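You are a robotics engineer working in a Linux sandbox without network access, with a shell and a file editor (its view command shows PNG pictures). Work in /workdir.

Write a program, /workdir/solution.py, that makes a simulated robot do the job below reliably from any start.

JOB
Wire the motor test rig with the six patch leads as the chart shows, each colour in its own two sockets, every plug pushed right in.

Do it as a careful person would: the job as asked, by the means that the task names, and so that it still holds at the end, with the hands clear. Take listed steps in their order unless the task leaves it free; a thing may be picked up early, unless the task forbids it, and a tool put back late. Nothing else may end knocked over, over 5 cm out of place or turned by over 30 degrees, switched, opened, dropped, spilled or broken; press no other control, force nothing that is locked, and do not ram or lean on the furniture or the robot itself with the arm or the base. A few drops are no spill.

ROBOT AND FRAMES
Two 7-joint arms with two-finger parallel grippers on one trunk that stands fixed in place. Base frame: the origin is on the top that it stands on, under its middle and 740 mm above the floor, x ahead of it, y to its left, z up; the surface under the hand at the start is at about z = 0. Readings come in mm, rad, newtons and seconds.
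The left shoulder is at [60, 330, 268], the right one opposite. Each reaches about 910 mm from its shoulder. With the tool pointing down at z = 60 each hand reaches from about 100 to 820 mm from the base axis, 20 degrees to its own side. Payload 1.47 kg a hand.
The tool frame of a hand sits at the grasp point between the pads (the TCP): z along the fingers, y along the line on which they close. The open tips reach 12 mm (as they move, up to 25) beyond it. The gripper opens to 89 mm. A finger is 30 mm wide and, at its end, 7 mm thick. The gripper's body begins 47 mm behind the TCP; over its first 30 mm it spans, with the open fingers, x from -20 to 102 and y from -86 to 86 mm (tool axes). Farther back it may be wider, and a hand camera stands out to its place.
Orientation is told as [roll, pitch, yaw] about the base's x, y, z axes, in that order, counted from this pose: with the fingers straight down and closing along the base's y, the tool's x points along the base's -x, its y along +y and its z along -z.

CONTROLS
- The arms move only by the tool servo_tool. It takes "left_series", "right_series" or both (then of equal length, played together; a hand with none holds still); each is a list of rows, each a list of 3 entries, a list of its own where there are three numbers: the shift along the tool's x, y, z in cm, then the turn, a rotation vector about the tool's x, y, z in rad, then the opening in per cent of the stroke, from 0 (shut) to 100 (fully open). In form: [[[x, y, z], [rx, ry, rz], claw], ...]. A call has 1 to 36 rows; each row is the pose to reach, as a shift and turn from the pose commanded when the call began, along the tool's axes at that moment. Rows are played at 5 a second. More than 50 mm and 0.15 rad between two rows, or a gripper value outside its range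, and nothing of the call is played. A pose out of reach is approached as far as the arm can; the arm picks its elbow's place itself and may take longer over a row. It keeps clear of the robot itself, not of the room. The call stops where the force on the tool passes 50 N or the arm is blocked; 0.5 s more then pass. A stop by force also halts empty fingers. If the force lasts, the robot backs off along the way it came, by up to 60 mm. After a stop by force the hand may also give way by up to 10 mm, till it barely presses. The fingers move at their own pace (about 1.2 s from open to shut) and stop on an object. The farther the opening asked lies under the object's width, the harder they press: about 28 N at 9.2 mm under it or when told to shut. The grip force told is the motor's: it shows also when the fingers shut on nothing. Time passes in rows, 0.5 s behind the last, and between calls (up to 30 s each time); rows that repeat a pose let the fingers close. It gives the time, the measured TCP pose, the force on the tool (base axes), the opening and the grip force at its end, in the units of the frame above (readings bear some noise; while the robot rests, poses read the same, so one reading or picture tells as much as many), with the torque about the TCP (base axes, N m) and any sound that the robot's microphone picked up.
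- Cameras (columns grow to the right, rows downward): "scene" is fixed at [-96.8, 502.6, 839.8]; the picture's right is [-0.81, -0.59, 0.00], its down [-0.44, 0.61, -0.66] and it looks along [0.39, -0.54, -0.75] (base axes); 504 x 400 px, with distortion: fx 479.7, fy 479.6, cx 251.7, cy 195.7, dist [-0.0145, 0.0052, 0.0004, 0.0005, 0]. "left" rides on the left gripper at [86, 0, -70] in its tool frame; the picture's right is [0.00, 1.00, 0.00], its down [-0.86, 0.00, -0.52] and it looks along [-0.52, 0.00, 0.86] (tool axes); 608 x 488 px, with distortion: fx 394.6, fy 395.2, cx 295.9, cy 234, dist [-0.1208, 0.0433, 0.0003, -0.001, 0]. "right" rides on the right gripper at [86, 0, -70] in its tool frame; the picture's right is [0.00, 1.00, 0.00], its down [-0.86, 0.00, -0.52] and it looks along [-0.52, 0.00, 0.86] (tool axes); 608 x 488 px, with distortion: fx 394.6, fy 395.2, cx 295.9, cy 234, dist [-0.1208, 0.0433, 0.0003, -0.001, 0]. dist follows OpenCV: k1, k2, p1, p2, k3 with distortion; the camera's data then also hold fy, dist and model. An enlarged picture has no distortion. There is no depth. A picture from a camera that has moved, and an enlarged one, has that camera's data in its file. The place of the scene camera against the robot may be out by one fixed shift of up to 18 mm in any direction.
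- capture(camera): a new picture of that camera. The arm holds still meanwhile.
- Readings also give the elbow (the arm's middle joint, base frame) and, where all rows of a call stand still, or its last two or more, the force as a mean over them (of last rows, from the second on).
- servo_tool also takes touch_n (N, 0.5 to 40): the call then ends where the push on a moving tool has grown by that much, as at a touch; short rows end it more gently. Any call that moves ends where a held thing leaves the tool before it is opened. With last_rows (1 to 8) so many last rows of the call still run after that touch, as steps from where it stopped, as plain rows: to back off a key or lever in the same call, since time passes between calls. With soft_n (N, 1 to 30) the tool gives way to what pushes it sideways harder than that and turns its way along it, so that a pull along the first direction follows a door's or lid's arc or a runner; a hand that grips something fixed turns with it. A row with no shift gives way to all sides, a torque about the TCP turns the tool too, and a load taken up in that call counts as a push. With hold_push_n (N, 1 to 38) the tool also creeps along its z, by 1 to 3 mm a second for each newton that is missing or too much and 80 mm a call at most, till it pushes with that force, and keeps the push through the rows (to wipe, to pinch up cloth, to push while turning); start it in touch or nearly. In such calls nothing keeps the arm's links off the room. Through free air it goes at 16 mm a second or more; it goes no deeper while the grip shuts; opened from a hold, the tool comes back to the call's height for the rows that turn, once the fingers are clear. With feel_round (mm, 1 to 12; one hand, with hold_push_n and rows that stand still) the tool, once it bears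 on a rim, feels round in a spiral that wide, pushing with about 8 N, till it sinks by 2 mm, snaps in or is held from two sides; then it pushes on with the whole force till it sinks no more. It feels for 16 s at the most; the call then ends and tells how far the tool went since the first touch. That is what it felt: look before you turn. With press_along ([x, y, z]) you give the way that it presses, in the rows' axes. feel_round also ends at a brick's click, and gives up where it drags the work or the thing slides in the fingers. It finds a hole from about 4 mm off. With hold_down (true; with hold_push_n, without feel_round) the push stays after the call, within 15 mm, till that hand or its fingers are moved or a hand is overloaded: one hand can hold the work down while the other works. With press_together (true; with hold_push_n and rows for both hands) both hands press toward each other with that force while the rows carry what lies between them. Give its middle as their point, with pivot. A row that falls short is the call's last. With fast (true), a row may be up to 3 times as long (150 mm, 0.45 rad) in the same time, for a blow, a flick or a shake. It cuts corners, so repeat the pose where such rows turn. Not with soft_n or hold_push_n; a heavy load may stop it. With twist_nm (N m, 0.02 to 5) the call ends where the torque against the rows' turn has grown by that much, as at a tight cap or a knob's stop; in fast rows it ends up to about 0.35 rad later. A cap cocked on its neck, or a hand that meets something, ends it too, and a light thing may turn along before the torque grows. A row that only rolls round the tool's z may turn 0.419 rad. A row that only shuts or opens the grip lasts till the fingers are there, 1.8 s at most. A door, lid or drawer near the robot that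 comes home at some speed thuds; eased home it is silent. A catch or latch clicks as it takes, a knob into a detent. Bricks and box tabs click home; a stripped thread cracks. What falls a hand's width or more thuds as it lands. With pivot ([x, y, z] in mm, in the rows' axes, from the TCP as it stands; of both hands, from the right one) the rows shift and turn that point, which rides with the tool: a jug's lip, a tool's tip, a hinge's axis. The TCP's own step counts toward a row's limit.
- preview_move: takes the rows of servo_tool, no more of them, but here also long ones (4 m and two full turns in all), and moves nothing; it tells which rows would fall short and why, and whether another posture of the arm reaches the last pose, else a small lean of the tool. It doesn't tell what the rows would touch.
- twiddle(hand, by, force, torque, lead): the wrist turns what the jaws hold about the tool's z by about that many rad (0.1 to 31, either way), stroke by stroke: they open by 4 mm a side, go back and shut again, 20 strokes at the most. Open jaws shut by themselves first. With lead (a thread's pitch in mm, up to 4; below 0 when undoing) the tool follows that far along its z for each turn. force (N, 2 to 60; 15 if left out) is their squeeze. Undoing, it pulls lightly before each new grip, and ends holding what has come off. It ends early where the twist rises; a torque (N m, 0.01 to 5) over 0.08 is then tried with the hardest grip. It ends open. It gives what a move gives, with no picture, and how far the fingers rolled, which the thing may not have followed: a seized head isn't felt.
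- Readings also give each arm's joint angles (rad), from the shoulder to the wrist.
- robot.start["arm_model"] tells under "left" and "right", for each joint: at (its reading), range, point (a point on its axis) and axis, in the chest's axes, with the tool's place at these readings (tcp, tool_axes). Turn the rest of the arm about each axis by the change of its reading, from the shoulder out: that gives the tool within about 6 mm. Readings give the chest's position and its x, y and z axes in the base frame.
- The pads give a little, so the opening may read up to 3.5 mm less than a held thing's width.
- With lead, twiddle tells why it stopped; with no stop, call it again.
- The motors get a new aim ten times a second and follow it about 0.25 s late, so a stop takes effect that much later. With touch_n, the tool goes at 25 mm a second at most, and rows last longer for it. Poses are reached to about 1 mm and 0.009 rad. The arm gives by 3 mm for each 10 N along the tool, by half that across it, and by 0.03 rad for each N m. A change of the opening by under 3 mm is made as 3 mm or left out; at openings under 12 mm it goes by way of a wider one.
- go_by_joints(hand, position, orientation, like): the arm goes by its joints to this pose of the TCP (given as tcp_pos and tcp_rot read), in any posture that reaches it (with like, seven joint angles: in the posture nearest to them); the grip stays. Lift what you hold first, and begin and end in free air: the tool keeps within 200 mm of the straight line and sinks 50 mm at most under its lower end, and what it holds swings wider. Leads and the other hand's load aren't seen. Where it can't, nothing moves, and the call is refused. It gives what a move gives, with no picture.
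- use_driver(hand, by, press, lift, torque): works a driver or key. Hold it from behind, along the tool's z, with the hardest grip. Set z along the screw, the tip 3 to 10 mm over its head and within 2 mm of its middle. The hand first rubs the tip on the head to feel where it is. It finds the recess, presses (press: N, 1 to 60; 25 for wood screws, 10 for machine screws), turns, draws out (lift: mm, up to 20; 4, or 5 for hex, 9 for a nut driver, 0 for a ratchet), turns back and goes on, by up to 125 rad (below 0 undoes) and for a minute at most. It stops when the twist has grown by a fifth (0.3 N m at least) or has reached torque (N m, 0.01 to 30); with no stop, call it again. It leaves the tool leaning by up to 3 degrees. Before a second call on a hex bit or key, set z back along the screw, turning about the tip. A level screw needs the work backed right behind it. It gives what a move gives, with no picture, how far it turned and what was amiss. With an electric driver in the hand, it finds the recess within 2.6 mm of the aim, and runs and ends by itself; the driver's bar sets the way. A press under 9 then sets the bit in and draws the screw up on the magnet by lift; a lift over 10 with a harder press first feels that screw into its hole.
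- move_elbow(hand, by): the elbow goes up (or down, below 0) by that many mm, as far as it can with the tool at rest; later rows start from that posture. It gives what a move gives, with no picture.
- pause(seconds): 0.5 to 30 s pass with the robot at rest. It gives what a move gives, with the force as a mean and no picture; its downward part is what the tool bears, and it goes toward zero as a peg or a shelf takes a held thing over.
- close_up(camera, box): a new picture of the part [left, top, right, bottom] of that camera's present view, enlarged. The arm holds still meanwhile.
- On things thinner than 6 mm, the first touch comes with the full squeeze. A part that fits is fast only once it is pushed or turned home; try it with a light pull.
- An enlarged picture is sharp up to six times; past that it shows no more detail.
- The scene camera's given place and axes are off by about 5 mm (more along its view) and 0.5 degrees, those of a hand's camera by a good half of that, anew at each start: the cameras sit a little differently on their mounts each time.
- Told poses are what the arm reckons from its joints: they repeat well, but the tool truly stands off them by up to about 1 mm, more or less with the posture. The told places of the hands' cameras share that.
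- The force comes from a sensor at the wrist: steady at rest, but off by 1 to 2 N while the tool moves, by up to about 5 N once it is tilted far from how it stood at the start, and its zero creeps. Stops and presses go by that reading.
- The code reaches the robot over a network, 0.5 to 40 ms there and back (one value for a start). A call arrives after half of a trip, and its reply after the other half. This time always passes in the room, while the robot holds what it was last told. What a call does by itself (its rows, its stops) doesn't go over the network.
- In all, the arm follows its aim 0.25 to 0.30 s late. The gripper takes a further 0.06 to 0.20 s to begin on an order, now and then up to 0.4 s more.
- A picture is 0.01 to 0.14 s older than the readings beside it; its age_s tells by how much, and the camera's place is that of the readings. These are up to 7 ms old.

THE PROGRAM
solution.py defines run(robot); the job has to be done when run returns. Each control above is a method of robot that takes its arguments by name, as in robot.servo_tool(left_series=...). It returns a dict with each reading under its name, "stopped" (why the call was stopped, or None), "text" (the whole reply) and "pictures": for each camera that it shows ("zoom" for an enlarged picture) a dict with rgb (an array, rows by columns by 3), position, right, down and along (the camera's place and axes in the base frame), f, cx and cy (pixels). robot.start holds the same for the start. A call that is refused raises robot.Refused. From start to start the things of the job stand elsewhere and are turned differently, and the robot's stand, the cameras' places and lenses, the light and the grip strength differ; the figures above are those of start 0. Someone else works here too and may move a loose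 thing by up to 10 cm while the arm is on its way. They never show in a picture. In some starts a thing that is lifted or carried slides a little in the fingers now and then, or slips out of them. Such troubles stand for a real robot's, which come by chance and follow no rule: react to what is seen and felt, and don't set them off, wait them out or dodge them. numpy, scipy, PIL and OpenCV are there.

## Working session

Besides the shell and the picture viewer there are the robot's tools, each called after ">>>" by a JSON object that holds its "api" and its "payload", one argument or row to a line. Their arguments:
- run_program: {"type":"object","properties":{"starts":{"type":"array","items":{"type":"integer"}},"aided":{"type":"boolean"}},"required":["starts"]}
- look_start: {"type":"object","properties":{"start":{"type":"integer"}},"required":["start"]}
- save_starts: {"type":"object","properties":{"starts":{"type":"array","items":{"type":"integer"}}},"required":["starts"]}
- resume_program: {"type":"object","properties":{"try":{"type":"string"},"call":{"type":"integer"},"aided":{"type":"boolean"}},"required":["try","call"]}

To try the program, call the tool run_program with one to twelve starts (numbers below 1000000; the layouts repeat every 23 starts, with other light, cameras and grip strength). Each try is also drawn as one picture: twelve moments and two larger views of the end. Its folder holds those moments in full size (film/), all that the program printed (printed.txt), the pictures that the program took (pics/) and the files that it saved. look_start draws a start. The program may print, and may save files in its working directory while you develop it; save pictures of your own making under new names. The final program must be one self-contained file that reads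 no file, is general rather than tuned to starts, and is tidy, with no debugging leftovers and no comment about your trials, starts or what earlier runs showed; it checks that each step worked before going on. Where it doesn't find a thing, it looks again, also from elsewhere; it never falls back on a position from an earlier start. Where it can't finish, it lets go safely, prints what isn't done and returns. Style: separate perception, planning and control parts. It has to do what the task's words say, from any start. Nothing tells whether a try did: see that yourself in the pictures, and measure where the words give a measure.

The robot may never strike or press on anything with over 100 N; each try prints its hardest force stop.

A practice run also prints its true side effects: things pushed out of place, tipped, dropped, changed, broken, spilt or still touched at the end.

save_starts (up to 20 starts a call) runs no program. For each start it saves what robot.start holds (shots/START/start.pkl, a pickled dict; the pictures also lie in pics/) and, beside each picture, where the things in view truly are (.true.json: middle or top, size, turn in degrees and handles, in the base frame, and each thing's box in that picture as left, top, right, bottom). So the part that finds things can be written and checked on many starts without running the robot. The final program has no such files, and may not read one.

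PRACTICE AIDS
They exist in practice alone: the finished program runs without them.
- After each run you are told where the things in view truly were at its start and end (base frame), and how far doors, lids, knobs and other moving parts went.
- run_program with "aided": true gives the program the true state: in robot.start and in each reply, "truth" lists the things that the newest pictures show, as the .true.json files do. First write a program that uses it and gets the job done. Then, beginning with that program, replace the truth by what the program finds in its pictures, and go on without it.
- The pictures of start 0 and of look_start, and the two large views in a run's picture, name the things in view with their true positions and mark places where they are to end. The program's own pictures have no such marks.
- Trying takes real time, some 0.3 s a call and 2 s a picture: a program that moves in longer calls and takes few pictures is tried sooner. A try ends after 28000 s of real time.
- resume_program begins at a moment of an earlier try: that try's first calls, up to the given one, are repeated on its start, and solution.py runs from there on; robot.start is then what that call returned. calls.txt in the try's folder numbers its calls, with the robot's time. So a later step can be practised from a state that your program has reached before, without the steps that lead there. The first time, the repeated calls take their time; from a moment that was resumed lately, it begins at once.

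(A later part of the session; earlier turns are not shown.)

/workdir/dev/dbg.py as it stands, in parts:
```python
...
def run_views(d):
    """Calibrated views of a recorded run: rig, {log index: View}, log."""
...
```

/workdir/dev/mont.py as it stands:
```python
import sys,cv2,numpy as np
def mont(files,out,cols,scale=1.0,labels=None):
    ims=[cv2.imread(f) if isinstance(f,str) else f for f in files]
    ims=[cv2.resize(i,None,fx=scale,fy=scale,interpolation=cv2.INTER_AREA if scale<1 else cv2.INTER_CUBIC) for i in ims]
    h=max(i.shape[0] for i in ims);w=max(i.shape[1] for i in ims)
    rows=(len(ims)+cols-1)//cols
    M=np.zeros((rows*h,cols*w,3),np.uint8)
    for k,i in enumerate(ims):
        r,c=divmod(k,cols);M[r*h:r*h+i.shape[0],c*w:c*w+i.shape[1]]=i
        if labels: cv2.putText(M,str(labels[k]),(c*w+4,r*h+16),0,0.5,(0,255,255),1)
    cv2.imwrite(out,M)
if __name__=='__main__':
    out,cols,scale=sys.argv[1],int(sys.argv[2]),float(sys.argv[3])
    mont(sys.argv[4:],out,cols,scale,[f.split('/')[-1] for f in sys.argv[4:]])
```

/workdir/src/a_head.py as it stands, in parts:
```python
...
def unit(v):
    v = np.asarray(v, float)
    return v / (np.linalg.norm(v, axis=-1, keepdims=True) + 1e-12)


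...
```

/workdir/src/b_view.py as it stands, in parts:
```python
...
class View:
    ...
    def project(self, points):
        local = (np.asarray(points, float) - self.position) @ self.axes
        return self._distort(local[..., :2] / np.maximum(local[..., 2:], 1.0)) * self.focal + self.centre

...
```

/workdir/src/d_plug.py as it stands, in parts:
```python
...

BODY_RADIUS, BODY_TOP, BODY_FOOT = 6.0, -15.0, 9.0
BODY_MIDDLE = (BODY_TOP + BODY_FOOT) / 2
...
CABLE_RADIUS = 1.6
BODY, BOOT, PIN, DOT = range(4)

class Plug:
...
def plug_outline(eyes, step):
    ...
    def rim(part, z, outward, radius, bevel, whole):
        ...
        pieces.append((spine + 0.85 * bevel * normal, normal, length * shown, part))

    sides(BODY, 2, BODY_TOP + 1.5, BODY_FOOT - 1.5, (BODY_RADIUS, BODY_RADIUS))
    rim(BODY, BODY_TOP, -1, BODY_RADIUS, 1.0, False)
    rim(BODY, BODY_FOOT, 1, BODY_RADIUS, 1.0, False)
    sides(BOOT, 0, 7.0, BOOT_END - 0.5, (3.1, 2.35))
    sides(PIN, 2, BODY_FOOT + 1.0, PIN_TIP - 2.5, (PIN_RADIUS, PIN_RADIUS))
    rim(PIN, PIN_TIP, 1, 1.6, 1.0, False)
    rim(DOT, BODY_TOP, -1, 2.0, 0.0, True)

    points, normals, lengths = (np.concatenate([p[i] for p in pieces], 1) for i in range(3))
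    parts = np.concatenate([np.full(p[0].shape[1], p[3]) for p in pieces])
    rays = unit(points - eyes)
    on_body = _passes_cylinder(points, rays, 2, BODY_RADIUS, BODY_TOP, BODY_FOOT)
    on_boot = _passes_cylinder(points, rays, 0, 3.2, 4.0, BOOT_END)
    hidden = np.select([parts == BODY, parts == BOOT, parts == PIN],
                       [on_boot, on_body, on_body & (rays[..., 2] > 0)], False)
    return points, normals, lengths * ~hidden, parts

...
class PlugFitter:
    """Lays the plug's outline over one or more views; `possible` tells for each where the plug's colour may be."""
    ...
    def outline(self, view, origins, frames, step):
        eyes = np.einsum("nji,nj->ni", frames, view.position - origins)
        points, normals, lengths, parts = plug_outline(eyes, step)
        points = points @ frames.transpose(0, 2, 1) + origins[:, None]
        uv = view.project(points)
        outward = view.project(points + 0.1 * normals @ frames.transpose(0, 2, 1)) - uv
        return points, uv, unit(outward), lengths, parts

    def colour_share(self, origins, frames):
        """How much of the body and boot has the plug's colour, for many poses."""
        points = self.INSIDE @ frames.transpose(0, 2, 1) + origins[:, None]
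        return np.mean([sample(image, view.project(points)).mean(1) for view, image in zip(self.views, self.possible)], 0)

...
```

```bash
cd /workdir; cat src/g_arm.py src/h_moves.py
```

```text
# ======================================================================
# Planning: the arms' kinematics and the room round them
# ======================================================================

CAMERA_PLACE = np.array([86.0, 0.0, -70.0])
CAMERA_AXES = np.column_stack([[0, 1, 0], unit([-0.856, 0, -0.517]), unit([-0.517, 0, 0.856])])
FINGER_HALF_WIDTH, FINGER_THICKNESS = 15.0, 7.0


def finger_reach(opening):
    """How far the finger ends stand beyond the TCP."""
    return float(np.interp(opening, [0, 12, 25, 53, 89], [24.2, 24.8, 24.6, 21.7, 11.8]))


def hand_boxes(opening):
    """The gripper as boxes in the tool's axes: x from, x to, y from, y to, z from, z to."""
    gap, end = opening / 2, finger_reach(opening)
    finger = [(-15, 15, gap, gap + FINGER_THICKNESS, end - 39, end),
              (-8, 8, gap, gap + 13.5, end - 39, end - 9),
              (-14, 14, gap + 3, gap + 19, -47, end - 39),
              (-7, 7, gap + 15, gap + 32, -47, end - 48),
              (-7, 7, gap + 30, 0.68 * gap + 56, -62, -36)]
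    mirrored = [(x0, x1, -y1, -y0, z0, z1) for x0, x1, y0, y1, z0, z1 in finger]
    body = [(-22, 31, -54, 54, -77, -47), (-36, 37, -54, 54, -160, -77), (-56, -30, -30, 30, -121, -83),
            (74, 97, -13, 13, -88, -65), (85, 109, -13, 13, -100, -78)]
    return np.array(finger + mirrored + body, float)


def hand_points(opening, spacing=12.0):
    """Points along the edges and end faces of the gripper's boxes."""
    points = []
    for box in hand_boxes(opening):
        size = spacing * (1.0 if box[5] > -45 else 2.0)
        ticks = [np.linspace(box[2 * i], box[2 * i + 1], int(np.ceil((box[2 * i + 1] - box[2 * i]) / size)) + 1)
                 for i in range(3)]
        inside = grid(*ticks)
        faces = (inside == box[0::2]) | (inside == box[1::2])
        points.append(inside[(faces.sum(1) >= 2) | (inside[:, 2] == box[5])])
    return np.vstack(points)


class Kinematics:
    """One arm's joints, for many postures at once."""

    def __init__(self, start, hand):
        model, chest = start["arm_model"][hand], np.array(start["chest position"], float)
        axes = np.array(start["chest axes"], float)
        self.rest, self.limits = np.array(model["at"]), np.array(model["range"])
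        self.points, self.axes = np.array(model["point"]) @ axes + chest, unit(np.array(model["axis"]) @ axes)
        self.tcp, self.tool = np.array(model["tcp"]) @ axes + chest, (np.array(model["tool_axes"]) @ axes).T
        self.crosses = [np.cross(np.eye(3), axis) for axis in self.axes]
        self.shoulder, self.sense = self.points[0], np.sign(self.axes[0, 2])

    def forward(self, joints):
        """TCPs, tool frames, and a point on and the direction of each joint's axis."""
        frame, shift = np.tile(np.eye(3), (len(joints), 1, 1)), np.zeros((len(joints), 3))
        points, axes = np.empty((2, len(joints), 7, 3))
        change = (joints - self.rest)[..., None, None]
        for i, cross in enumerate(self.crosses):
            points[:, i], axes[:, i] = frame @ self.points[i] + shift, frame @ self.axes[i]
            frame = frame @ (np.eye(3) + np.sin(change[:, i]) * cross + (1 - np.cos(change[:, i])) * (cross @ cross))
            shift = points[:, i] - frame @ self.points[i]
        return frame @ self.tcp + shift, frame @ self.tool, points, axes

    def approach(self, joints, poses, rounds):
        """Least joint motion toward the poses, as the servo makes it; and the error before the last round."""
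        frames = frames_of(poses)
        for _ in range(rounds):
            tcp, tool, points, axes = self.forward(joints)
            error = np.hstack([(poses[..., :3] - tcp) / 300,
                               Rotation.from_matrix(frames @ tool.swapaxes(1, 2)).as_rotvec()])
            rates = np.concatenate([np.cross(axes, tcp[:, None] - points) / 300, axes], -1)
            change = (rates @ np.linalg.solve(rates.swapaxes(1, 2) @ rates + 1e-3 * np.eye(6), error[..., None]))[..., 0]
            joints = joints + change * np.minimum(1, 0.6 / (np.abs(change).max(1, keepdims=True) + 1e-9))
        return joints, np.linalg.norm(error, axis=1)

    def postures(self, poses, present):
        """Various postures that reach the poses, and the number of the pose that each belongs to."""
        seeds = np.array([(-swivel, 0.1, swivel, 1.9, wrist, 1.1, 0.0)
                          for swivel in (-1.4, -0.7, 0.0, 0.7, 1.4) for wrist in (-1.5, 0.0, 1.5)])
        bearing = heading(poses[:, :3] - 250 * frames_of(poses)[:, :, 2] - self.shoulder)
        joints = seeds + (self.sense * bearing)[:, None, None] * np.eye(7)[0]
        joints = np.concatenate([joints, np.tile(present, (len(poses), 1, 1))], 1)
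        numbers = np.repeat(np.arange(len(poses)), joints.shape[1])
        joints, wanted = joints.reshape(-1, 7), poses[numbers]
        spin = Rotation.from_matrix(self.forward(joints)[1].swapaxes(1, 2) @ frames_of(wanted)).as_quat()
        joints[:, 6] += self.sense * 2 * np.arctan2(spin[:, 2], spin[:, 3])
        joints, error = self.approach(joints, wanted, 12)
        joints[:, 0::2] = wrap(joints[:, 0::2])
        good = (error < 0.003) & (self.joint_margin(joints) > 0)
        joints, numbers = joints[good], numbers[good]
        _, first = np.unique(np.c_[numbers, np.round(joints / 0.35)], axis=0, return_index=True)
        return joints[first], numbers[first]

    def joint_margin(self, joints):
        """Distance from the joints' limits, a stretched elbow and an upper arm laid far back, as mm."""
        free = np.minimum(joints - self.limits[:, 0], self.limits[:, 1] - joints).min(-1)
        return 250 * (np.minimum.reduce([free, joints[..., 3] - 0.45, joints[..., 1] + 1.35]) - 0.04)

    LINK_RADII = np.array([66, 66, 62, 56, 60, 62, 58, 56, 56, 50, 48, 50, 58, 50, 46, 62, 54, 30, 24, 34, 34], float)
    HAND_SPHERES = np.array([(0, 0, -110), (0, 0, -55), (90, 0, -82), (0, 0, 2), (0, 50, -18), (0, -50, -18)], float)
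    UPPER_ARM, FOREARM, WRIST_AND_HAND, HAND = slice(0, 5), slice(8, 10), slice(11, 21), slice(15, 21)

    def spheres(self, joints):
        """Centres of the spheres that stand for the links, their side housings and the hand."""
        tcp, tool, points, axes = self.forward(joints)
        shoulder, upper, elbow, wrist, flange = (points[:, i] for i in (0, 2, 3, 4, 6))
        rise, forearm = upper - shoulder, axes[:, 4] * ((elbow - wrist) * axes[:, 4]).sum(-1, keepdims=True)
        links = [shoulder, shoulder + 65 * axes[:, 1], shoulder + 0.3 * rise + 55 * axes[:, 1],
                 shoulder + 0.45 * rise, shoulder + 0.8 * rise, elbow + 18 * axes[:, 3], elbow - 55 * axes[:, 3],
                 wrist + 0.8 * forearm - 55 * axes[:, 3], wrist + 0.78 * forearm, wrist + 0.55 * forearm,
                 wrist + 0.3 * forearm - 20 * axes[:, 5], wrist - 55 * axes[:, 5], wrist,
                 flange - 105 * tool[:, :, 2], flange - 35 * tool[:, :, 2]]
        return np.concatenate([np.stack(links, 1), self.HAND_SPHERES @ tool.swapaxes(1, 2) + tcp[:, None]], 1)


def segment_distance(points, a, b):
    along = np.clip((points - a) @ (b - a) / ((b - a) @ (b - a) + 1e-9), 0, 1)
    return np.linalg.norm(points - a - along[..., None] * (b - a), axis=-1)


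class Room:
    """Clearances from the furniture and from the robot itself; `joints` holds both arms' present postures."""

    POST = [((0, 0, 0), (0, 0, 70), 52), ((55, 0, 90), (-90, 0, 90), 40),
            ((-24, 0, 100), (-165, 0, 720), 24), ((-165, 0, 720), (-60, 0, 980), 60)]
    LEAD_HEIGHT = 25.0

    def __init__(self, rig, kinematics, joints):
        self.rig, self.kinematics, self.joints = rig, kinematics, joints
        self.chart = Chart(rig.to_base([135.0, 0.0, 0.0]), rig.place[2], half_width=290.0)
        self.columns = {hand: [(lifted(k.shoulder, 0), k.shoulder, 50), (lifted(k.shoulder, -50),) * 2 + (82,)]
                        for hand, k in kinematics.items()}

    def with_posture(self, hand, joints):
        """The room as it would be with one arm in another posture."""
        room = copy.copy(self)
        room.joints = {**self.joints, hand: joints}
        return room

    def furniture_distance(self, points):
        """Distance from the table, the blocks on it, the chart and the walls; below zero inside them."""
        local = self.rig.to_local(points)
        x, y, z = local[..., 0], local[..., 1], local[..., 2]
        distance = np.minimum.reduce([z, y - SIDE_WALL_Y, BACK_WALL_X - x, self.chart.distance(points)])
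        for x0, x1, y0, y1, top in BLOCKS:
            block = corner_distance(np.maximum(x0 - x, x - x1), np.maximum(y0 - y, y - y1), z - top)
            distance = np.minimum(distance, block)
        return distance

    def stand_distance(self, points, hands=HANDS):
        """Distance from the robot's post and the arms' columns."""
        capsules = self.POST + [capsule for hand in hands for capsule in self.columns[hand]]
        return np.min([segment_distance(points, np.array(a, float), np.array(b, float)) - r for a, b, r in capsules], 0)

    def is_open_ground(self, eye, point):
        """Whether a point is one where a lead can lie, with neither the chart nor the robot's stand before it."""
        local = self.rig.to_local(point)
        sight = np.linspace(point, eye, 80)
        return bool(not within(TRAY, local) and not within(NEIGHBOURS[0], local) and not within(MOTOR, local, -6)
                    and SIDE_WALL_Y < local[1] and local[0] < BACK_WALL_X and self.stand_distance(sight).min() > 0
                    and not self.chart.hides(eye, point))

    def arm_margin(self, hand, joints, with_hand=False):
        """Least clearance of each posture; the hand counts against what stands on the table only if asked."""
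        arm, other = self.kinematics[hand], other_hand(hand)
        centres, radii = arm.spheres(joints), arm.LINK_RADII
        fixed = np.minimum(self.furniture_distance(centres), self.stand_distance(centres, [other]))
        fixed[:, 8:] = np.minimum(fixed[:, 8:], self.stand_distance(centres[:, 8:], [hand]))
        fixed[:, arm.HAND] += -self.LEAD_HEIGHT if with_hand else np.inf

        def apart(part, others, other_radii):
            squares = ((centres[:, part] ** 2).sum(-1)[:, :, None] + (others ** 2).sum(-1)[:, None]
                       - 2 * centres[:, part] @ others.swapaxes(1, 2))
            return (np.sqrt(np.maximum(squares, 0)) - radii[part, None] - other_radii).min((1, 2))

        return np.minimum.reduce([
            (fixed - radii).min(1), arm.joint_margin(joints),
            apart(arm.WRIST_AND_HAND, centres[:, arm.UPPER_ARM], radii[arm.UPPER_ARM]),
            apart(arm.HAND, centres[:, arm.FOREARM], radii[arm.FOREARM]),
            apart(slice(None), self.kinematics[other].spheres(self.joints[other][None]), radii) - 15])

    def robot_hides(self, hand, joints, eyes, points):
        """For each posture of an arm and its camera's place: which of the points lie behind a part of the robot."""
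        arm, other = self.kinematics[hand], other_hand(hand)
        still = list(zip(self.kinematics[other].spheres(self.joints[other][None])[0], arm.LINK_RADII))
        for a, b, radius in self.POST + [column[0] for column in self.columns.values()]:
            count = int(np.linalg.norm(np.subtract(b, a)) / radius) + 2
            still += [(centre, radius) for centre in np.linspace(a, b, count)]
        centres = np.concatenate([arm.spheres(joints)[:, :12], np.tile([c for c, _ in still], (len(joints), 1, 1))], 1)
        radii = np.r_[arm.LINK_RADII[:12], [r for _, r in still]]
        sights, offsets = points - eyes[:, None], centres - eyes[:, None]
        along = np.clip(unit(sights) @ offsets.swapaxes(1, 2), 0, np.linalg.norm(sights, axis=-1, keepdims=True))
        beside = (offsets ** 2).sum(-1)[:, None] - 2 * along * (unit(sights) @ offsets.swapaxes(1, 2)) + along ** 2
        return (beside < radii ** 2).any(-1)


# ======================================================================
# Planning: moves through free air, and where to look from
# ======================================================================

SIGHT = unit(CAMERA_AXES @ [0.0, -0.22, 1.0])
JOINT_WEIGHTS = np.array([1.0, 1.0, 1.0, 1.0, 0.8, 0.8, 0.6])
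SAFE_MARGIN = 20.0


def travel_cost(start, goals):
    change = np.abs(goals - start) * JOINT_WEIGHTS
    return change.max(-1) + 0.15 * change.sum(-1)


def tightness(margin):
    """A cost that grows as a clearance shrinks."""
    return np.where(margin > 0, (np.maximum(45 - margin, 0) / 22) ** 2, np.inf)


def free_path(room, hand, goal, rng):
    """Postures that lead to the goal by straight joint moves, or None."""
    start = room.joints[hand]
    need = min(SAFE_MARGIN, *(room.arm_margin(hand, np.array([start, goal]), True) - 3))

    def clear(a, b):
        a, b = (x.copy() for x in np.broadcast_arrays(np.atleast_2d(a), np.atleast_2d(b)))
        good = np.ones(len(a), bool)
        for shares in (np.arange(1, 4) / 4, np.arange(1, 16, 2) / 16, np.r_[2:32:8, 6:32:8, 1:32:2] / 32):
            if good.any():
                between = a[good, None] + shares[:, None] * (b - a)[good, None]
                good[good] = room.arm_margin(hand, between.reshape(-1, 7), True).reshape(-1, len(shares)).min(1) > need
        return good

    if clear(start, goal)[0]:
        return [goal]
    spread = rng.uniform(0.1, 0.9, (500, 1))
    vias = start + rng.uniform(0, 1, (500, 1)) * (goal - start) + spread * rng.normal(size=(500, 7))
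    vias = vias[room.arm_margin(hand, vias, True) > SAFE_MARGIN + 10]
    vias = vias[np.argsort(travel_cost(start, vias) + travel_cost(vias, goal))[:160]]
    from_start, to_goal = clear(start, vias), clear(vias, goal)
    if (from_start & to_goal).any():
        return [vias[from_start & to_goal][0], goal]
    for first in vias[from_start][:25]:
        seconds = vias[to_goal][:25]
        linked = clear(first, seconds) if len(seconds) else np.zeros(0, bool)
        if linked.any():
            return [first, seconds[linked][0], goal]
    return None


def in_picture(poses, points):
    """For each pose, which points the hand camera shows clear of the open fingers."""
    local = (points - carried(poses, CAMERA_PLACE[None])) @ (frames_of(poses) @ CAMERA_AXES)
    x, y = (local[..., i] / np.maximum(local[..., 2], 1.0) for i in range(2))
    return (np.abs(x) < 0.74) & (y > -0.58) & (y < 0.11)


def look_choices(room, hand, points, distance, toward=-UP, unlike=()):
    """Postures for a look at some points along about `toward`, with their costs; `unlike` lists earlier views."""
    points = np.atleast_2d(points)
    angles = grid([-0.4, 0.0, 0.4], np.arange(-0.7, 1.5, 0.35), np.arange(12) * np.pi / 6)
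    poses = pose_with(CAMERA_PLACE + distance * SIGHT, points.mean(0), angles)
    sights = frames_of(poses) @ SIGHT
    costs = 5.0 * np.arccos(np.clip(sights @ toward, -1, 1)) ** 2 + 12.0 * (1 - in_picture(poses, points).mean(1))
    for earlier in unlike:
        before = unit(points.mean(0) - earlier.position)
        costs += 14.0 * np.maximum(0.5 - np.arccos(np.clip(sights @ before, -1, 1)), 0)
    best = np.argsort(costs)[:60]
    joints, numbers = room.kinematics[hand].postures(poses[best], room.joints[hand])
    numbers = best[numbers]
    if len(joints) == 0:
        return joints, np.zeros(0)
    hidden = room.robot_hides(hand, joints, carried(poses[numbers], CAMERA_PLACE[None])[:, 0], points)
    return joints, (costs[numbers] + 12.0 * hidden.mean(1) + 0.6 * travel_cost(room.joints[hand], joints)
                    + tightness(room.arm_margin(hand, joints, True)))


def parking_choices(room, hand):
    """Upright postures that leave the bench to the other arm, with their costs."""
    arm = room.kinematics[hand]
    bearings = np.sign(arm.shoulder[1]) * arm.sense * np.array([0.0, 0.3, 0.6, 0.9])
    joints = np.array([[bearing, -0.45, 0.0, 1.5, 0.0, 1.9, 0.0] for bearing in bearings])
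    joints[:, 6] = np.clip(room.joints[hand][6], -2.0, 2.0)
    return joints, 0.5 * (0.9 - np.abs(bearings)) + tightness(room.arm_margin(hand, joints, True))
```

```bash
cd /workdir; python3 dev/mont.py view/a.png 1 1.0 runs/025_start0/d001_measure.jpg runs/025_start0/d004_measure.jpg runs/025_start0/d005_measure.jpg runs/025_start0/d003_inspect.jpg; cut -c1-260 runs/025_start6/printed.txt | grep -v '^ \|^Trace'; echo; cut -c1-260 runs/025_start11/printed.txt| grep -v '^ \|^Trace'
```

```text
swing off by 0.31 [ 1.355  0.012 -0.341  2.067  0.066  1.078 -0.534] [ 1.047  0.012 -0.03   2.068  0.059  1.077 -0.527]
[45 72s] calib [ 329.74 -114.72   -0.  ] 0.23 [10, 10, 9, 10, 10, 8, 10, 9, 9, 12, 9, 9, 8, 6] 
[61 112s] search {'red': [([26.0, 334.0, 26.0], np.float64(0.78)), ([-27.0, 316.0, 25.0], np.float64(0.7))], 'black': [([33.0, 235.0, 6.0], np.float64(0.75)), ([-167.0, 246.0, 6.0], np.float64(0.71))], 'white': [([28.0, 312.0, 25.0], np.float64(0.81)), ([-169.
[69 130s] measure red d001 at [-26.7 316.   27.5] tilt 76 boot 14 score 0.78
[69 130s] grasps [4.42 4.77 5.19] 14 
[76 140s] measure red d002 at [ 26.2 333.8  29.3] tilt 84 boot 6 score 0.76
[76 140s] grasps [ 9.13 10.83] 6 
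[76 140s] insert red +12 V left 5.3 [314.82 200.81  53.89   0.    -0.54   3.12] [-0.    0.79  1.31] [-67.96  33.97  42.  ] 
[80 148s] drift [ 0.4  -0.1   0.13] d003 at [-26.3 315.9  28. ] tilt 76 boot 14 score 0.72
[81 150s] lower -0.1 None [ 0.4 -0.7 -1.6] 
[82 152s] lower 0.3 None [0.4 0.1 0.2] 
[83 154s] shut 12.1 [ 0.2 -0.7 -0.8] 
[88 167s] inspect [1.85 0.03 5.55] [0.08 0.12 0.  ] 0.67 d004 at [ 26.5 175.6  79.6] tilt 8 boot 1 score 0.44
[90 171s] lower 13.0 stopped in row 8 (left hand): the force on the tool changed by as much as was asked; the commanded pose now lies on the row's line, as far along as the tool got [ 0.4 -1.7  0.4] 
[90 171s] depth 1.6 
[92 185s] feel 12.0 clock: 185.4
left_tcp_pos: [359.6, 62.2, 77.5]
left_tcp_rot: [-0.012, 0.688, 1.246]
left_ft_force: [1.2, -1.8, 0.8]
left_mean force: [-0.62, -1.29, 7.6]
left_torque: [0.2, -0.04, -0.02]
left_opening: 11.5
left_finger_force: 28.0
left_joint angles: [0.326, 0.073, 0.136, 2.532, 1.103, 0.768, -2.346]
l 
[97 192s] press 7.3 False stopped in row 10 (left hand): the force on the tool changed by as much as was asked; the commanded pose now lies on the row's line, as far along as the tool got [ 0.3 -1.9  1.5] 
[99 196s] press 6.9 False stopped in row 12 (left hand): the force on the tool changed by as much as was asked; the commanded pose now lies on the row's line, as far along as the tool got [ 0.5 -1.6  1.3] 
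Setback: the red plug is not home in +12 V
[117 234s] search {'red': [([-7.0, 81.0, 31.0], np.float64(0.74)), ([28.0, 153.0, 46.0], np.float64(0.61))], 'black': [([43.0, 240.0, 7.0], np.float64(0.73)), ([-167.0, 246.0, 7.0], np.float64(0.73))], 'white': [([-154.0, 308.0, 8.0], np.float64(0.75)), ([44.0
[125 262s] measure blue d005 at [ -25.8 -306.8   25.8] tilt 91 boot -5 score 0.73
[125 262s] grasps [1.55 1.78] 0 
[131 270s] measure blue d006 at [   5.4 -265.    36.9] tilt 49 boot -15 score 0.77
[131 270s] grasps [0.33 0.37 0.52] 0 
[131 270s] insert blue OUT A right 2.2 [ 336.05 -377.55   62.81   -0.09   -0.06   -0.45] [ 0.    0.79 -0.52] [57.98 18.03 42.  ] 
[135 281s] drift [-0.06  0.25  0.17] d007 at [   5.4 -264.7   37.2] tilt 49 boot -15 score 0.71
[136 283s] lower -0.1 None [0.1 0.  0. ] 
[137 285s] lower -0.3 None [ 0.2 -0.1 -0.2] 
[138 286s] shut 12.1 [0.1 0.  0. ] 
[143 299s] inspect [ 1.   -0.05  6.43] [ 0.31 -0.02  0.  ] 0.94 d008 at [-13.2 -62.8  79.7] tilt 7 boot 3 score 0.56
[145 303s] lower 9.3 stopped in row 9 (right hand): the force on the tool changed by as much as was asked; the commanded pose now lies on the row's line, as far along as the tool got [0.6 0.3 0.7] 
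[145 303s] depth 5.1 
Setback: the pin didn't go into the socket
[169 365s] search {'red': [([-22.0, 94.0, 19.0], np.float64(0.67)), ([24.0, 150.0, 45.0], np.float64(0.59))], 'black': [([34.0, 238.0, 5.0], np.float64(0.71)), ([-167.0, 246.0, 6.0], np.float64(0.71))], 'white': [([-155.0, 308.0, 5.0], np.float64(0.8)), ([31.0
[177 382s] measure yellow d009 at [-143.6 -283.6    6.2] tilt 91 boot 9 score 0.73
[177 382s] grasps [2.69] 9 
[184 395s] measure yellow d010 at [  27.3 -376.4   15.9] tilt 53 boot 22 score 0.72
[184 395s] grasps [2.5] 0 
[184 395s] insert yellow POWER right 4.4 [ 360.65 -495.69   43.56   -0.21   -0.12   -2.44] [0.   0.79 0.26] [-62.04 161.99  42.  ] 
[187 401s] drift [-0.05  0.16  0.22] d011 at [  27.3 -376.2   15.8] tilt 53 boot 22 score 0.76
[188 404s] lower -0.3 None [ 0.4 -0.4  0.1] 
[189 406s] lower 1.1 stopped in row 6 (right hand): the force on the tool changed by as much as was asked; the commanded pose now lies on the row's line, as far along as the tool got [0.4 0.1 0.8] 
[190 407s] shut 11.5 [ 0.3 -1.6  2.3] 
[195 422s] inspect [-3.75 -0.07  0.52] [-0.01  0.06  0.  ] 0.55 d012 at [-8.1 58.3 80.2] tilt 5 boot 1 score 0.53
[197 426s] lower 5.0 stopped in row 12 (right hand): the force on the tool changed by as much as was asked; the commanded pose now lies on the row's line, as far along as the tool got [ 0.2  0.3 -0.1] 
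[197 426s] depth 9.3 
[202 433s] press 5.2 False stopped in row 10 (right hand): the force on the tool changed by as much as was asked; the commanded pose now lies on the row's line, as far along as the tool got [ 0.  -0.3  0.2] 
[204 437s] press 3.6 True stopped in row 14 (right hand): the force on the tool passed its limit at 50 N (the readings are from after the stop); the commanded pose is now the measured one [-0.4 -1.1  3.5] 
Setback: the yellow plug is not home in POWER
[220 462s] search {'red': [([23.0, 157.0, 45.0], np.float64(0.66)), ([-21.0, 92.0, 18.0], np.float64(0.64))], 'black': [([29.0, 238.0, 28.0], np.float64(0.64)), ([-164.0, 244.0, 4.0], np.float64(0.61))], 'white': [([33.0, 380.0, 6.0], np.float64(0.79)), ([-155
KeyboardInterrupt

END 0 462

swing off by 0.23 [ 0.559  0.023  0.453  2.066 -0.212  0.818  0.288] [ 0.325  0.023  0.688  2.068 -0.215  0.817  0.286]
[49 81s] calib [ 330.4  -114.83   -0.  ] 0.22 [10, 10, 6, 5, 10, 9, 8, 9, 10, 12, 12, 9, 6, 10] 
[69 116s] search {'red': [([-34.0, 303.0, 25.0], np.float64(0.81)), ([28.0, 333.0, 26.0], np.float64(0.7))], 'black': [([139.0, 197.0, 5.0], np.float64(0.74)), ([-27.0, 262.0, 26.0], np.float64(0.74))], 'white': [([13.0, 278.0, 25.0], np.float64(0.76)), ([-189
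[75 131s] measure red d001 at [-34.2 303.2  25.8] tilt 90 boot -5 score 0.76
[75 131s] grasps [4.33 4.72] 0 
[75 131s] insert red +12 V left 4.5 [286.54 178.58  50.18  -0.15  -0.6    1.09] [-0.    0.96  1.57] [-67.98  33.98  42.  ] 
[79 138s] drift [0.12 0.27 0.1 ] d002 at [-34.1 303.5  26.1] tilt 90 boot -5 score 0.61
[80 140s] lower 0.2 None [0.6 0.9 0.3] 
[81 142s] lower 0.7 stopped in row 6 (left hand): the force on the tool changed by as much as was asked; the commanded pose now lies on the row's line, as far along as the tool got [0.1 0.7 0.5] 
[82 144s] shut 11.7 [-0.1  0.8 -0.3] 
[87 157s] inspect [0.4  0.02 0.25] [-0.71 -0.37  0.  ] 0.18 d003 at [ 20.8 177.1  83.2] tilt 1 boot -0 score 0.60
[89 160s] lower 9.8 stopped in row 7 (left hand): the force on the tool changed by as much as was asked; the commanded pose now lies on the row's line, as far along as the tool got [ 0.3  0.7 -0.3] 
[89 160s] depth 1.5 
[91 164s] feel 11.2 clock: 164.2
left_tcp_pos: [351.9, 63.5, 69.0]
left_tcp_rot: [-0.008, 0.981, 1.56]
left_ft_force: [0.4, 0.1, 1.4]
left_mean force: [0.26, 1.43, 4.62]
left_torque: [-0.04, -0.02, 0.02]
left_opening: 11.7
left_finger_force: 27.8
left_joint angles: [0.202, 0.099, 0.164, 2.672, 1.662, 0.878, -2.698]
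lef 
[96 170s] press 5.9 False stopped in row 10 (left hand): the force on the tool changed by as much as was asked; the commanded pose now lies on the row's line, as far along as the tool got [-0.2  0.7  2.3] 
[98 174s] press 5.9 False stopped in row 12 (left hand): the force on the tool changed by as much as was asked; the commanded pose now lies on the row's line, as far along as the tool got [0.2 0.6 2. ] 
Setback: the red plug is not home in +12 V
[117 210s] search {'red': [([25.0, 151.0, 45.0], np.float64(0.7)), ([26.0, 83.0, 14.0], np.float64(0.67))], 'black': [([-27.0, 262.0, 27.0], np.float64(0.75)), ([139.0, 198.0, 5.0], np.float64(0.57))], 'white': [([-188.0, 307.0, 8.0], np.float64(0.73)), ([12.0
[126 248s] measure green d004 at [  30.5 -365.4   28. ] tilt 74 boot -2 score 0.82
[126 248s] grasps [2.24 2.58] 0 
[126 248s] insert green MINUS right 4.3 [ 358.67 -492.53   52.33    0.     -0.21    1.39] [-0.    1.08  1.83] [ 61.98 -33.99  42.  ] 
[131 259s] drift [-0.31 -0.18 -0.06] d005 at [  30.2 -365.6   28. ] tilt 74 boot -2 score 0.78
[132 261s] lower 0.3 None [ 1.  -0.1 -0.3] 
[133 263s] lower 0.3 None [ 1.1 -0.1 -0.2] 
[134 264s] shut 11.7 [ 1.  -0.1 -0.3] 
[139 278s] inspect [-3.44  0.21 -1.92] [2.95 0.2  0.  ] 0.07 d006 at [ -24.3 -131.5   80.5] tilt 9 boot -4 score 0.46
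Setback: the plug has turned too far in the fingers
[157 329s] search {'red': [([25.0, 82.0, 14.0], np.float64(0.71)), ([24.0, 151.0, 45.0], np.float64(0.71))], 'black': [([-27.0, 262.0, 27.0], np.float64(0.77)), ([140.0, 198.0, 5.0], np.float64(0.61))], 'white': [([13.0, 274.0, 26.0], np.float64(0.77)), ([-188
[163 355s] measure blue d007 at [ -24.  -292.5   27.3] tilt 94 boot -2 score 0.78
[163 355s] grasps [] 0 
[170 366s] measure blue d008 at [  13.9 -266.5   26.5] tilt 90 boot 0 score 0.80
[170 366s] grasps [2.14 2.6 ] 0 
[170 366s] insert blue OUT A right 4.8 [ 339.89 -370.64   49.84   -0.14   -0.49   -0.86] [ 0.    1.08 -1.57] [-62.02  37.99  42.  ] 
[173 372s] drift [0.1  0.06 0.  ] d009 at [  14.  -266.5   26.1] tilt 90 boot 0 score 0.74
[174 375s] lower 0.6 None [0.9 0.4 0.2] 
[175 376s] lower 1.7 stopped in row 7 (right hand): the force on the tool changed by as much as was asked; the commanded pose now lies on the row's line, as far along as the tool got [1.  0.2 0.3] 
[176 378s] shut 12.1 [1.  0.1 0.2] 
[181 391s] inspect [-0.    0.04  1.22] [-1.4  -2.33  0.  ] -0.03 d010 at [-31.6 -74.4  83. ] tilt 1 boot -0 score 0.52
[183 395s] lower 1.2 None [ 1.2 -1.   5. ] 
[183 395s] depth 10.1 
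[188 402s] press 6.0 False stopped in row 9 (right hand): the force on the tool changed by as much as was asked; the commanded pose now lies on the row's line, as far along as the tool got [ 1.4 -0.3  1.1] 
[190 405s] press 4.2 True stopped in row 11 (right hand): the force on the tool changed by as much as was asked; the commanded pose now lies on the row's line, as far along as the tool got [ 1.7 -0.4 -1.1] 
Setback: the blue plug is not home in OUT A
[203 458s] search {'red': [([21.0, 101.0, 17.0], np.float64(0.76)), ([23.0, 160.0, 45.0], np.float64(0.73))], 'black': [([140.0, 198.0, 5.0], np.float64(0.69)), ([-27.0, 262.0, 26.0], np.float64(0.69))], 'white': [([-76.0, -154.0, 45.0], np.float64(0.67)), ([-
KeyboardInterrupt

END 0 458
```

View /workdir/view/a.png

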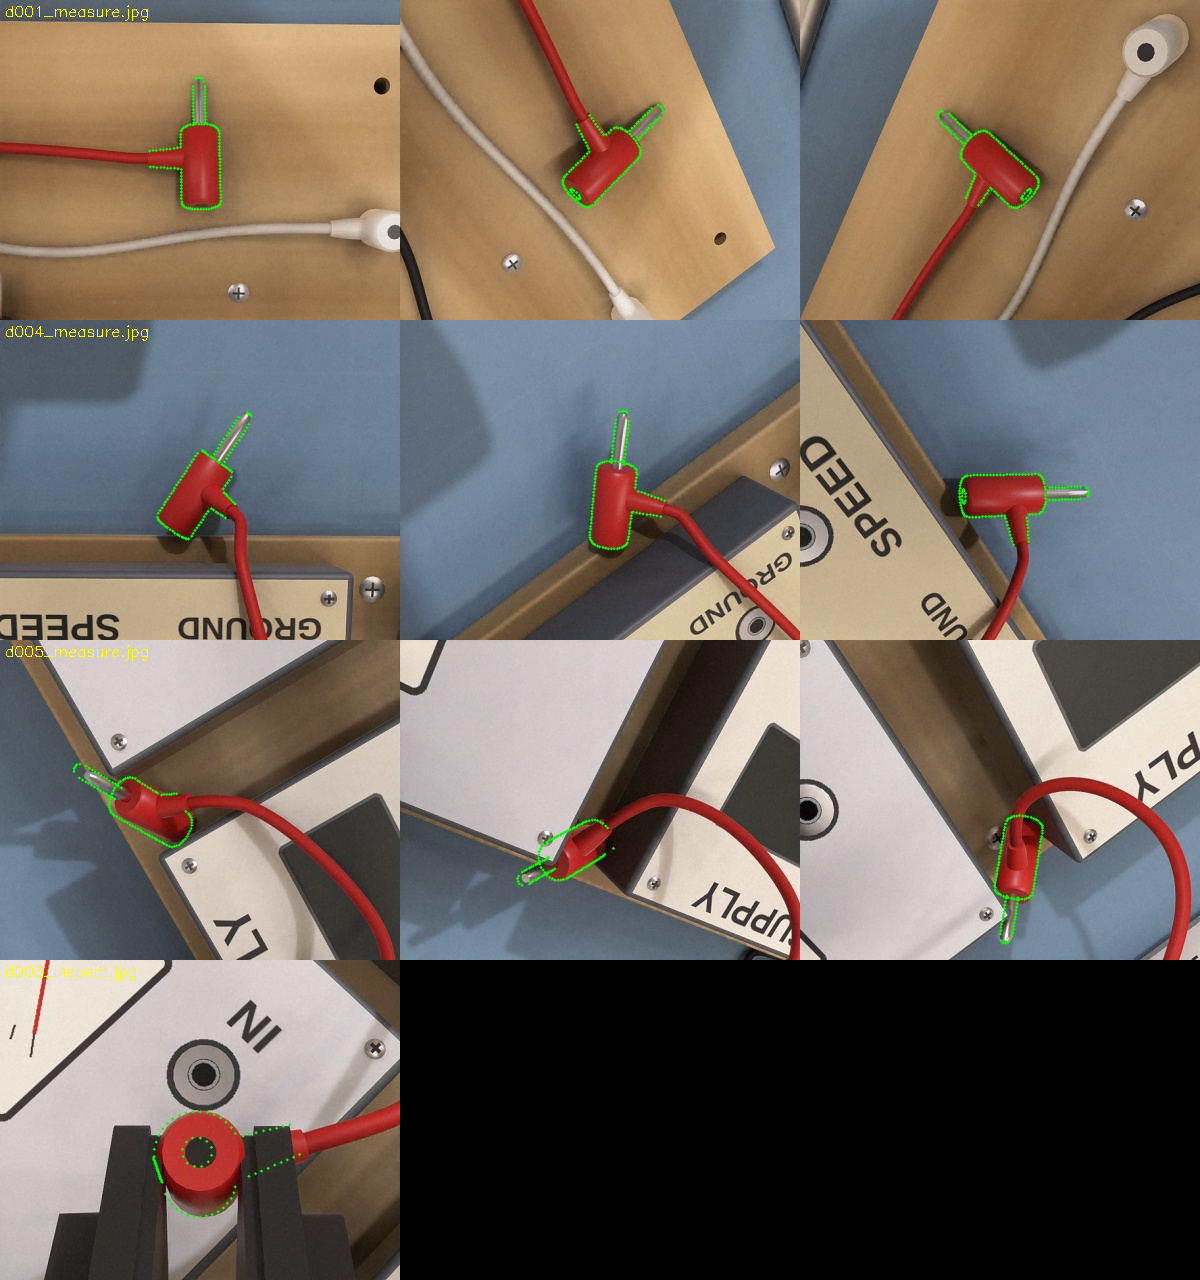

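View /workdir/runs/025_start0/film.png

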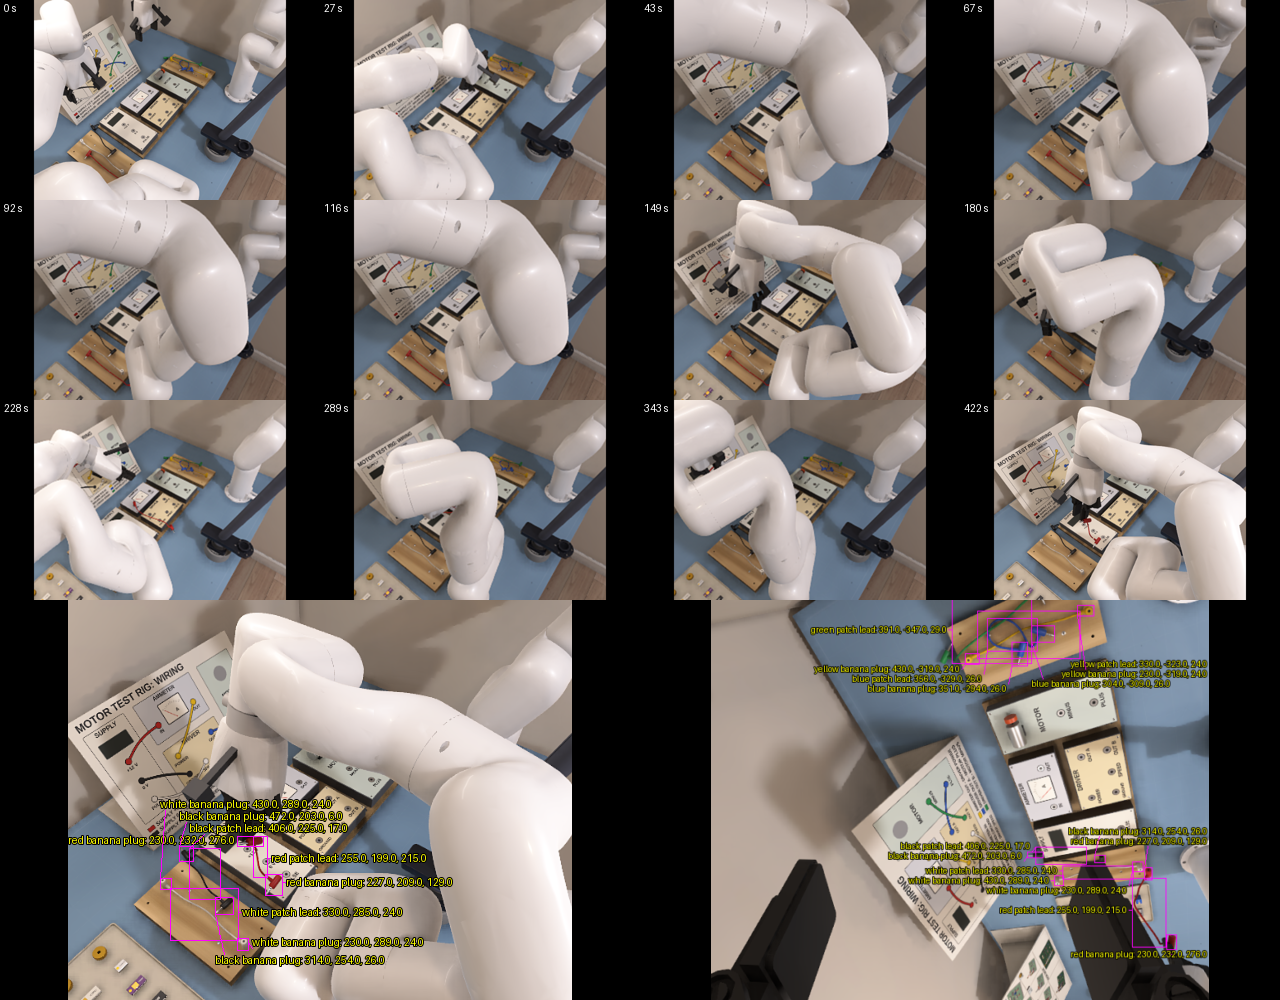

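```bash
cd /workdir; python3 dev/mont.py view/a.png 3 1.0 runs/025_start6/d*inspect.jpg runs/025_start11/d*inspect.jpg; python3 -c "import mujoco" 2>&1 | tail -1; python3 - <<'E'
import json,glob
for s in range(23):
    t=json.load(open(glob.glob(f'/workdir/shots/{s}/pics/*scene.true.json')[0]))
    th=t if isinstance(t,list) else t.get('things',t)
    if s==0: print([ (x.get('name') or x.get('what')) for x in th], th[0])
    r=[x for x in th if 'rig' in str(x.get('name'))]
    print(s,[ (x['name'],x.get('centre') or x.get('middle') or x.get('top')) for x in r])
E
```

```text
['red patch lead', 'red banana plug', 'black patch lead', 'black banana plug', 'black banana plug', 'white patch lead', 'white banana plug', 'white banana plug', 'yellow patch lead', 'yellow banana plug', 'yellow banana plug', 'blue patch lead', 'blue banana plug', 'blue banana plug', 'green patch lead', 'green banana plug'] {'name': 'red patch lead', 'centre': [272.0, 312.0, 24.0], 'corners': [[361.0, 310.0, 27.0], [361.0, 310.0, 27.0], [187.0, 308.0, 12.0], [187.0, 308.0, 12.0]], 'top_z': 27.0, 'box': [114, 312, 169, 357]}
0 []
1 []
2 []
3 []
4 []
5 []
6 []
7 []
8 []
9 []
10 []
11 []
12 []
13 []
14 []
15 []
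16 []
17 []
18 []
19 []
20 []
21 []
22 []
```

View /workdir/view/a.png

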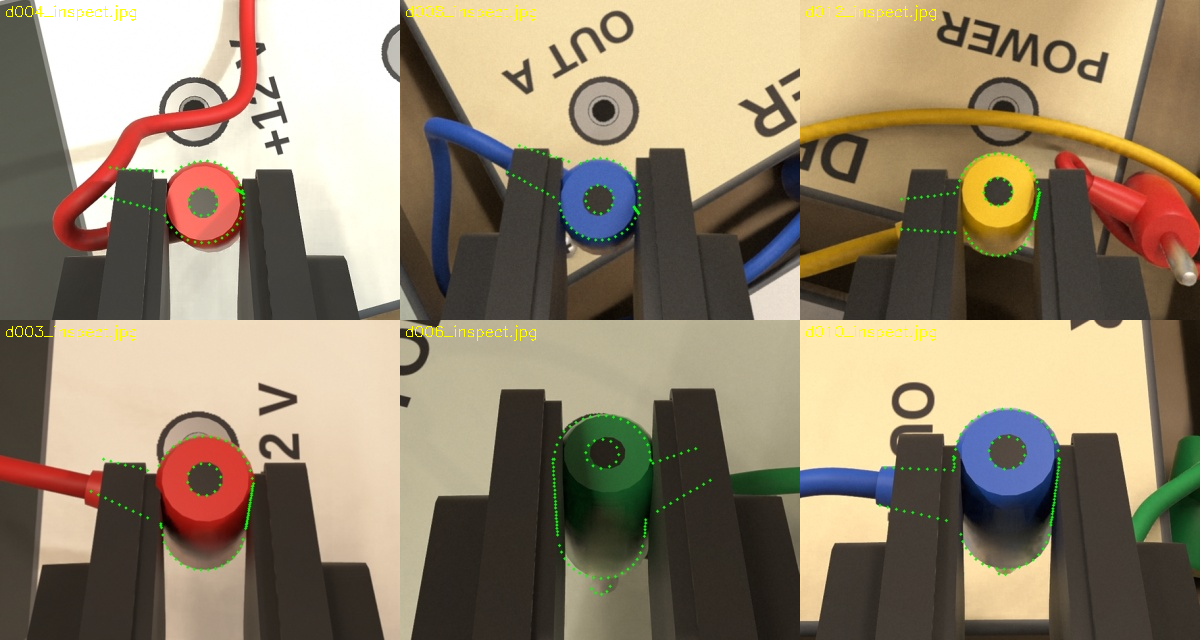

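```bash
cd /workdir; cat dev/dbg.py
python3 - <<'E'
import pickle
for s,calls in ((0,[94]),(6,[88,143,195]),(11,[87,139,181])):
    log=pickle.load(open(f'/workdir/runs/025_start{s}/log.pkl','rb'))
    for c in calls:
        print(s,c,log[c][0],[t for t in log[c][2]['truth'] if 'plug' in t['name'] and t['centre'][2]>60])
print(log[181][2]['truth'][-1].keys())
E
cat src/c_rig.py | sed -n 1,137p | grep -n "^def \|^class \|    def "
```

```text
import pickle,glob,time,sys,os
sys.path.insert(0,'/workdir/dev')
from mont import mont
for _f in sorted(glob.glob('/workdir/src/*.py')): exec(compile(open(_f).read(),_f,'exec'))
np.set_printoptions(precision=2,suppress=True,linewidth=200)
def draw_plug(view,plug,im=None,col=(0,255,0)):
    im=view.rgb[...,::-1].copy() if im is None else im
    _,uv,n,l,parts=PlugFitter.outline(None,view,plug.origin[None],plug.frame[None],1.0)
    for p,w in zip(uv[0],l[0]):
        if w>0: cv2.circle(im,(int(round(p[0])),int(round(p[1]))),1,col,-1)
    return im
def load_run(d):
    """The recorder's log with the pixels put back (lazily)."""
    log=pickle.load(open(d+'/log.pkl','rb')); files=sorted(f for f in glob.glob(d+'/pics/*.png') if not f.split('/')[-1].startswith('000_'))
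    k=0
    for name,kw,o in log:
        if isinstance(o,str): continue
        for c,p in o['pictures'].items():
            if name=='start': p['file']=f'{d}/pics/000_{c}.png'
            elif k<len(files): p['file']=files[k]; k+=1
    return log
def pic(entry):
    p=dict(list(entry[2]['pictures'].values())[0]); p['rgb']=cv2.imread(p['file'])[...,::-1].copy(); return p
def run_views(d):
    """Calibrated views of a recorded run: rig, {log index: View}, log."""
    log=load_run(d); K={h:Kinematics(log[0][2],h) for h in HANDS}; q={}; at={}
    for i,e in enumerate(log):
        if isinstance(e[2],str): continue
        for h in HANDS:
            if h+'_joint angles' in e[2]: q[h]=np.array(e[2][h+'_joint angles'])
        if e[0] in('capture','close_up') and e[1]['camera'] in HANDS: at[i]=(e[1]['camera'],q[e[1]['camera']])
    if not os.path.exists(d+'/cal2.pkl'):
        place=pickle.load(open(d+'/cal.pkl','rb'))[0]; rig=Rig(*place); looks=[]
        for i,(h,j) in at.items():
            if log[i][0]=='capture':
                p=pic(log[i]); seen=sight_sockets(View(p),rig)
                if len(seen)>=5: looks.append((h,j,p,seen))
        rig,cal,mis=calibrate(looks,rig,K); pickle.dump((rig.place,{h:c.errors for h,c in cal.items()}),open(d+'/cal2.pkl','wb')); print(d,rig.place,round(mis,2),len(looks))
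    place,err=pickle.load(open(d+'/cal2.pkl','rb')); cal={h:Calibration(K[h],err[h]) for h in HANDS}
    def view(i): v=cal[at[i][0]].view(pic(log[i]),at[i][1]); v.hand,v.joints=at[i]; return v
    return Rig(*place),view,log
def run_room(d):
    rig,view,log=run_views(d); K={h:Kinematics(log[0][2],h) for h in HANDS}; room=Room(rig,K,{h:np.array(log[0][2][h+'_joint angles']) for h in HANDS})
    marks=pickle.load(open(d+'/cal.pkl','rb'))[2]
    room.chart=locate_chart(view([m for m in marks if m[1]=='chart'][0][0]),rig)[0]
    return room,view,log,marks
def tcentre(p): return p.origin+4*p.boot+5*p.pin
0 94 close_up [{'name': 'red banana plug', 'centre': [393.0, 56.0, 79.0], 'size': [20.0, 12.0, 40.0], 'yaw': 150.0, 'tilt': 4, 'foot_top_z': [58.0, 99.0]}]
6 88 close_up [{'name': 'red banana plug', 'centre': [360.0, 63.0, 75.0], 'size': [20.0, 12.0, 40.0], 'yaw': -1.0, 'tilt': 4, 'foot_top_z': [55.0, 96.0]}]
6 143 close_up [{'name': 'blue banana plug', 'centre': [316.0, -181.0, 79.0], 'size': [20.0, 12.0, 40.0], 'yaw': -150.0, 'tilt': 3, 'foot_top_z': [58.0, 99.0]}]
6 195 close_up [{'name': 'yellow banana plug', 'centre': [324.0, -61.0, 74.0], 'size': [20.0, 12.0, 40.0], 'yaw': -59.0, 'tilt': 6, 'foot_top_z': [53.0, 95.0]}]
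11 87 close_up [{'name': 'red banana plug', 'centre': [355.0, 61.0, 78.0], 'size': [20.0, 12.0, 40.0], 'yaw': -13.0, 'tilt': 0, 'foot_top_z': [58.0, 98.0]}]
11 139 close_up []
11 181 close_up [{'name': 'blue banana plug', 'centre': [294.0, -189.0, 78.0], 'size': [20.0, 12.0, 40.0], 'yaw': 172.0, 'tilt': 1, 'foot_top_z': [58.0, 98.0]}]
dict_keys(['name', 'centre', 'corners', 'top_z'])
6:def plan_view(view, low, high, z, px_per_mm):
15:def sigmoid(x):
19:def locate_rig(views):
51:def ring_kernel(inner, outer, px_per_mm):
58:def ring_likeness(rgb, px_per_mm):
75:def sight_sockets(view, rig):
84:    def pattern(yaw):
100:class Calibration:
105:    def __init__(self, kinematics, errors=np.zeros(13)):
108:    def _true(self, position, axes, joints):
113:    def pose(self, told, joints):
116:    def view(self, picture, joints):
121:def calibrate(looks, rig, kinematics):
125:    def unpack(values):
129:    def misfit(values):
```

```bash
cd /workdir; python3 - <<'E'
import re
p='src/d_plug.py'; s=open(p).read()
s=s.replace("BODY, BOOT, PIN, DOT = range(4)","BODY, BOOT, PIN, DOT, FACE = range(5)")
s=s.replace("""    rim(DOT, BODY_TOP, -1, 2.0, 0.0, True)
""","""    rim(DOT, BODY_TOP, -1, 2.0, 0.0, True)
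    rim(FACE, BODY_TOP, -1, FACE_RADIUS, 0.0, True)
""")
s=s.replace("BODY_RADIUS, BODY_TOP, BODY_FOOT = 6.0, -15.0, 9.0","BODY_RADIUS, BODY_TOP, BODY_FOOT, FACE_RADIUS = 6.0, -15.0, 9.0, 5.8")
s=s.replace("""        outward = view.project(points + 0.1 * normals @ frames.transpose(0, 2, 1)) - uv
        return points, uv, unit(outward), lengths, parts
""","""        outward = view.project(points + 0.1 * normals @ frames.transpose(0, 2, 1)) - uv
        return points, uv, unit(outward), lengths * self.telling(points, parts), parts

    def telling(self, points, parts):
        \"\"\"Which of the outline's points are to be relied on.\"\"\"
        return parts != FACE
""")
open(p,'w').write(s)
for p in ('dev/dbg.py','dev/main.py'):
    s=open(p).read().replace("PlugFitter.outline(None,","PlugFitter.outline(PlugFitter.__new__(PlugFitter),"); open(p,'w').write(s)
E
cat > /tmp/t.py <<'E'
exec(open('/workdir/dev/dbg.py').read())
ims=[]
for s,calls in ((0,[94]),(6,[88,143,195]),(11,[87,139,181])):
    rig,view,log=run_views(f'/workdir/runs/025_start{s}')
    for c in calls:
        v=view(c); im=v.rgb[...,::-1]; h,w=im.shape[:2]; print(im.shape)
        ims.append(cv2.resize(im[int(h*.25):int(h*.9),int(w*.33):int(w*.67)],(300,460),interpolation=cv2.INTER_CUBIC))
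ims.append(ims[0]*0)
cv2.imwrite('/workdir/view/a.png',np.vstack([np.hstack(ims[:4]),np.hstack(ims[4:])]))
E
python3 /tmp/t.py | head -1
```

```text
(486, 608, 3)
```

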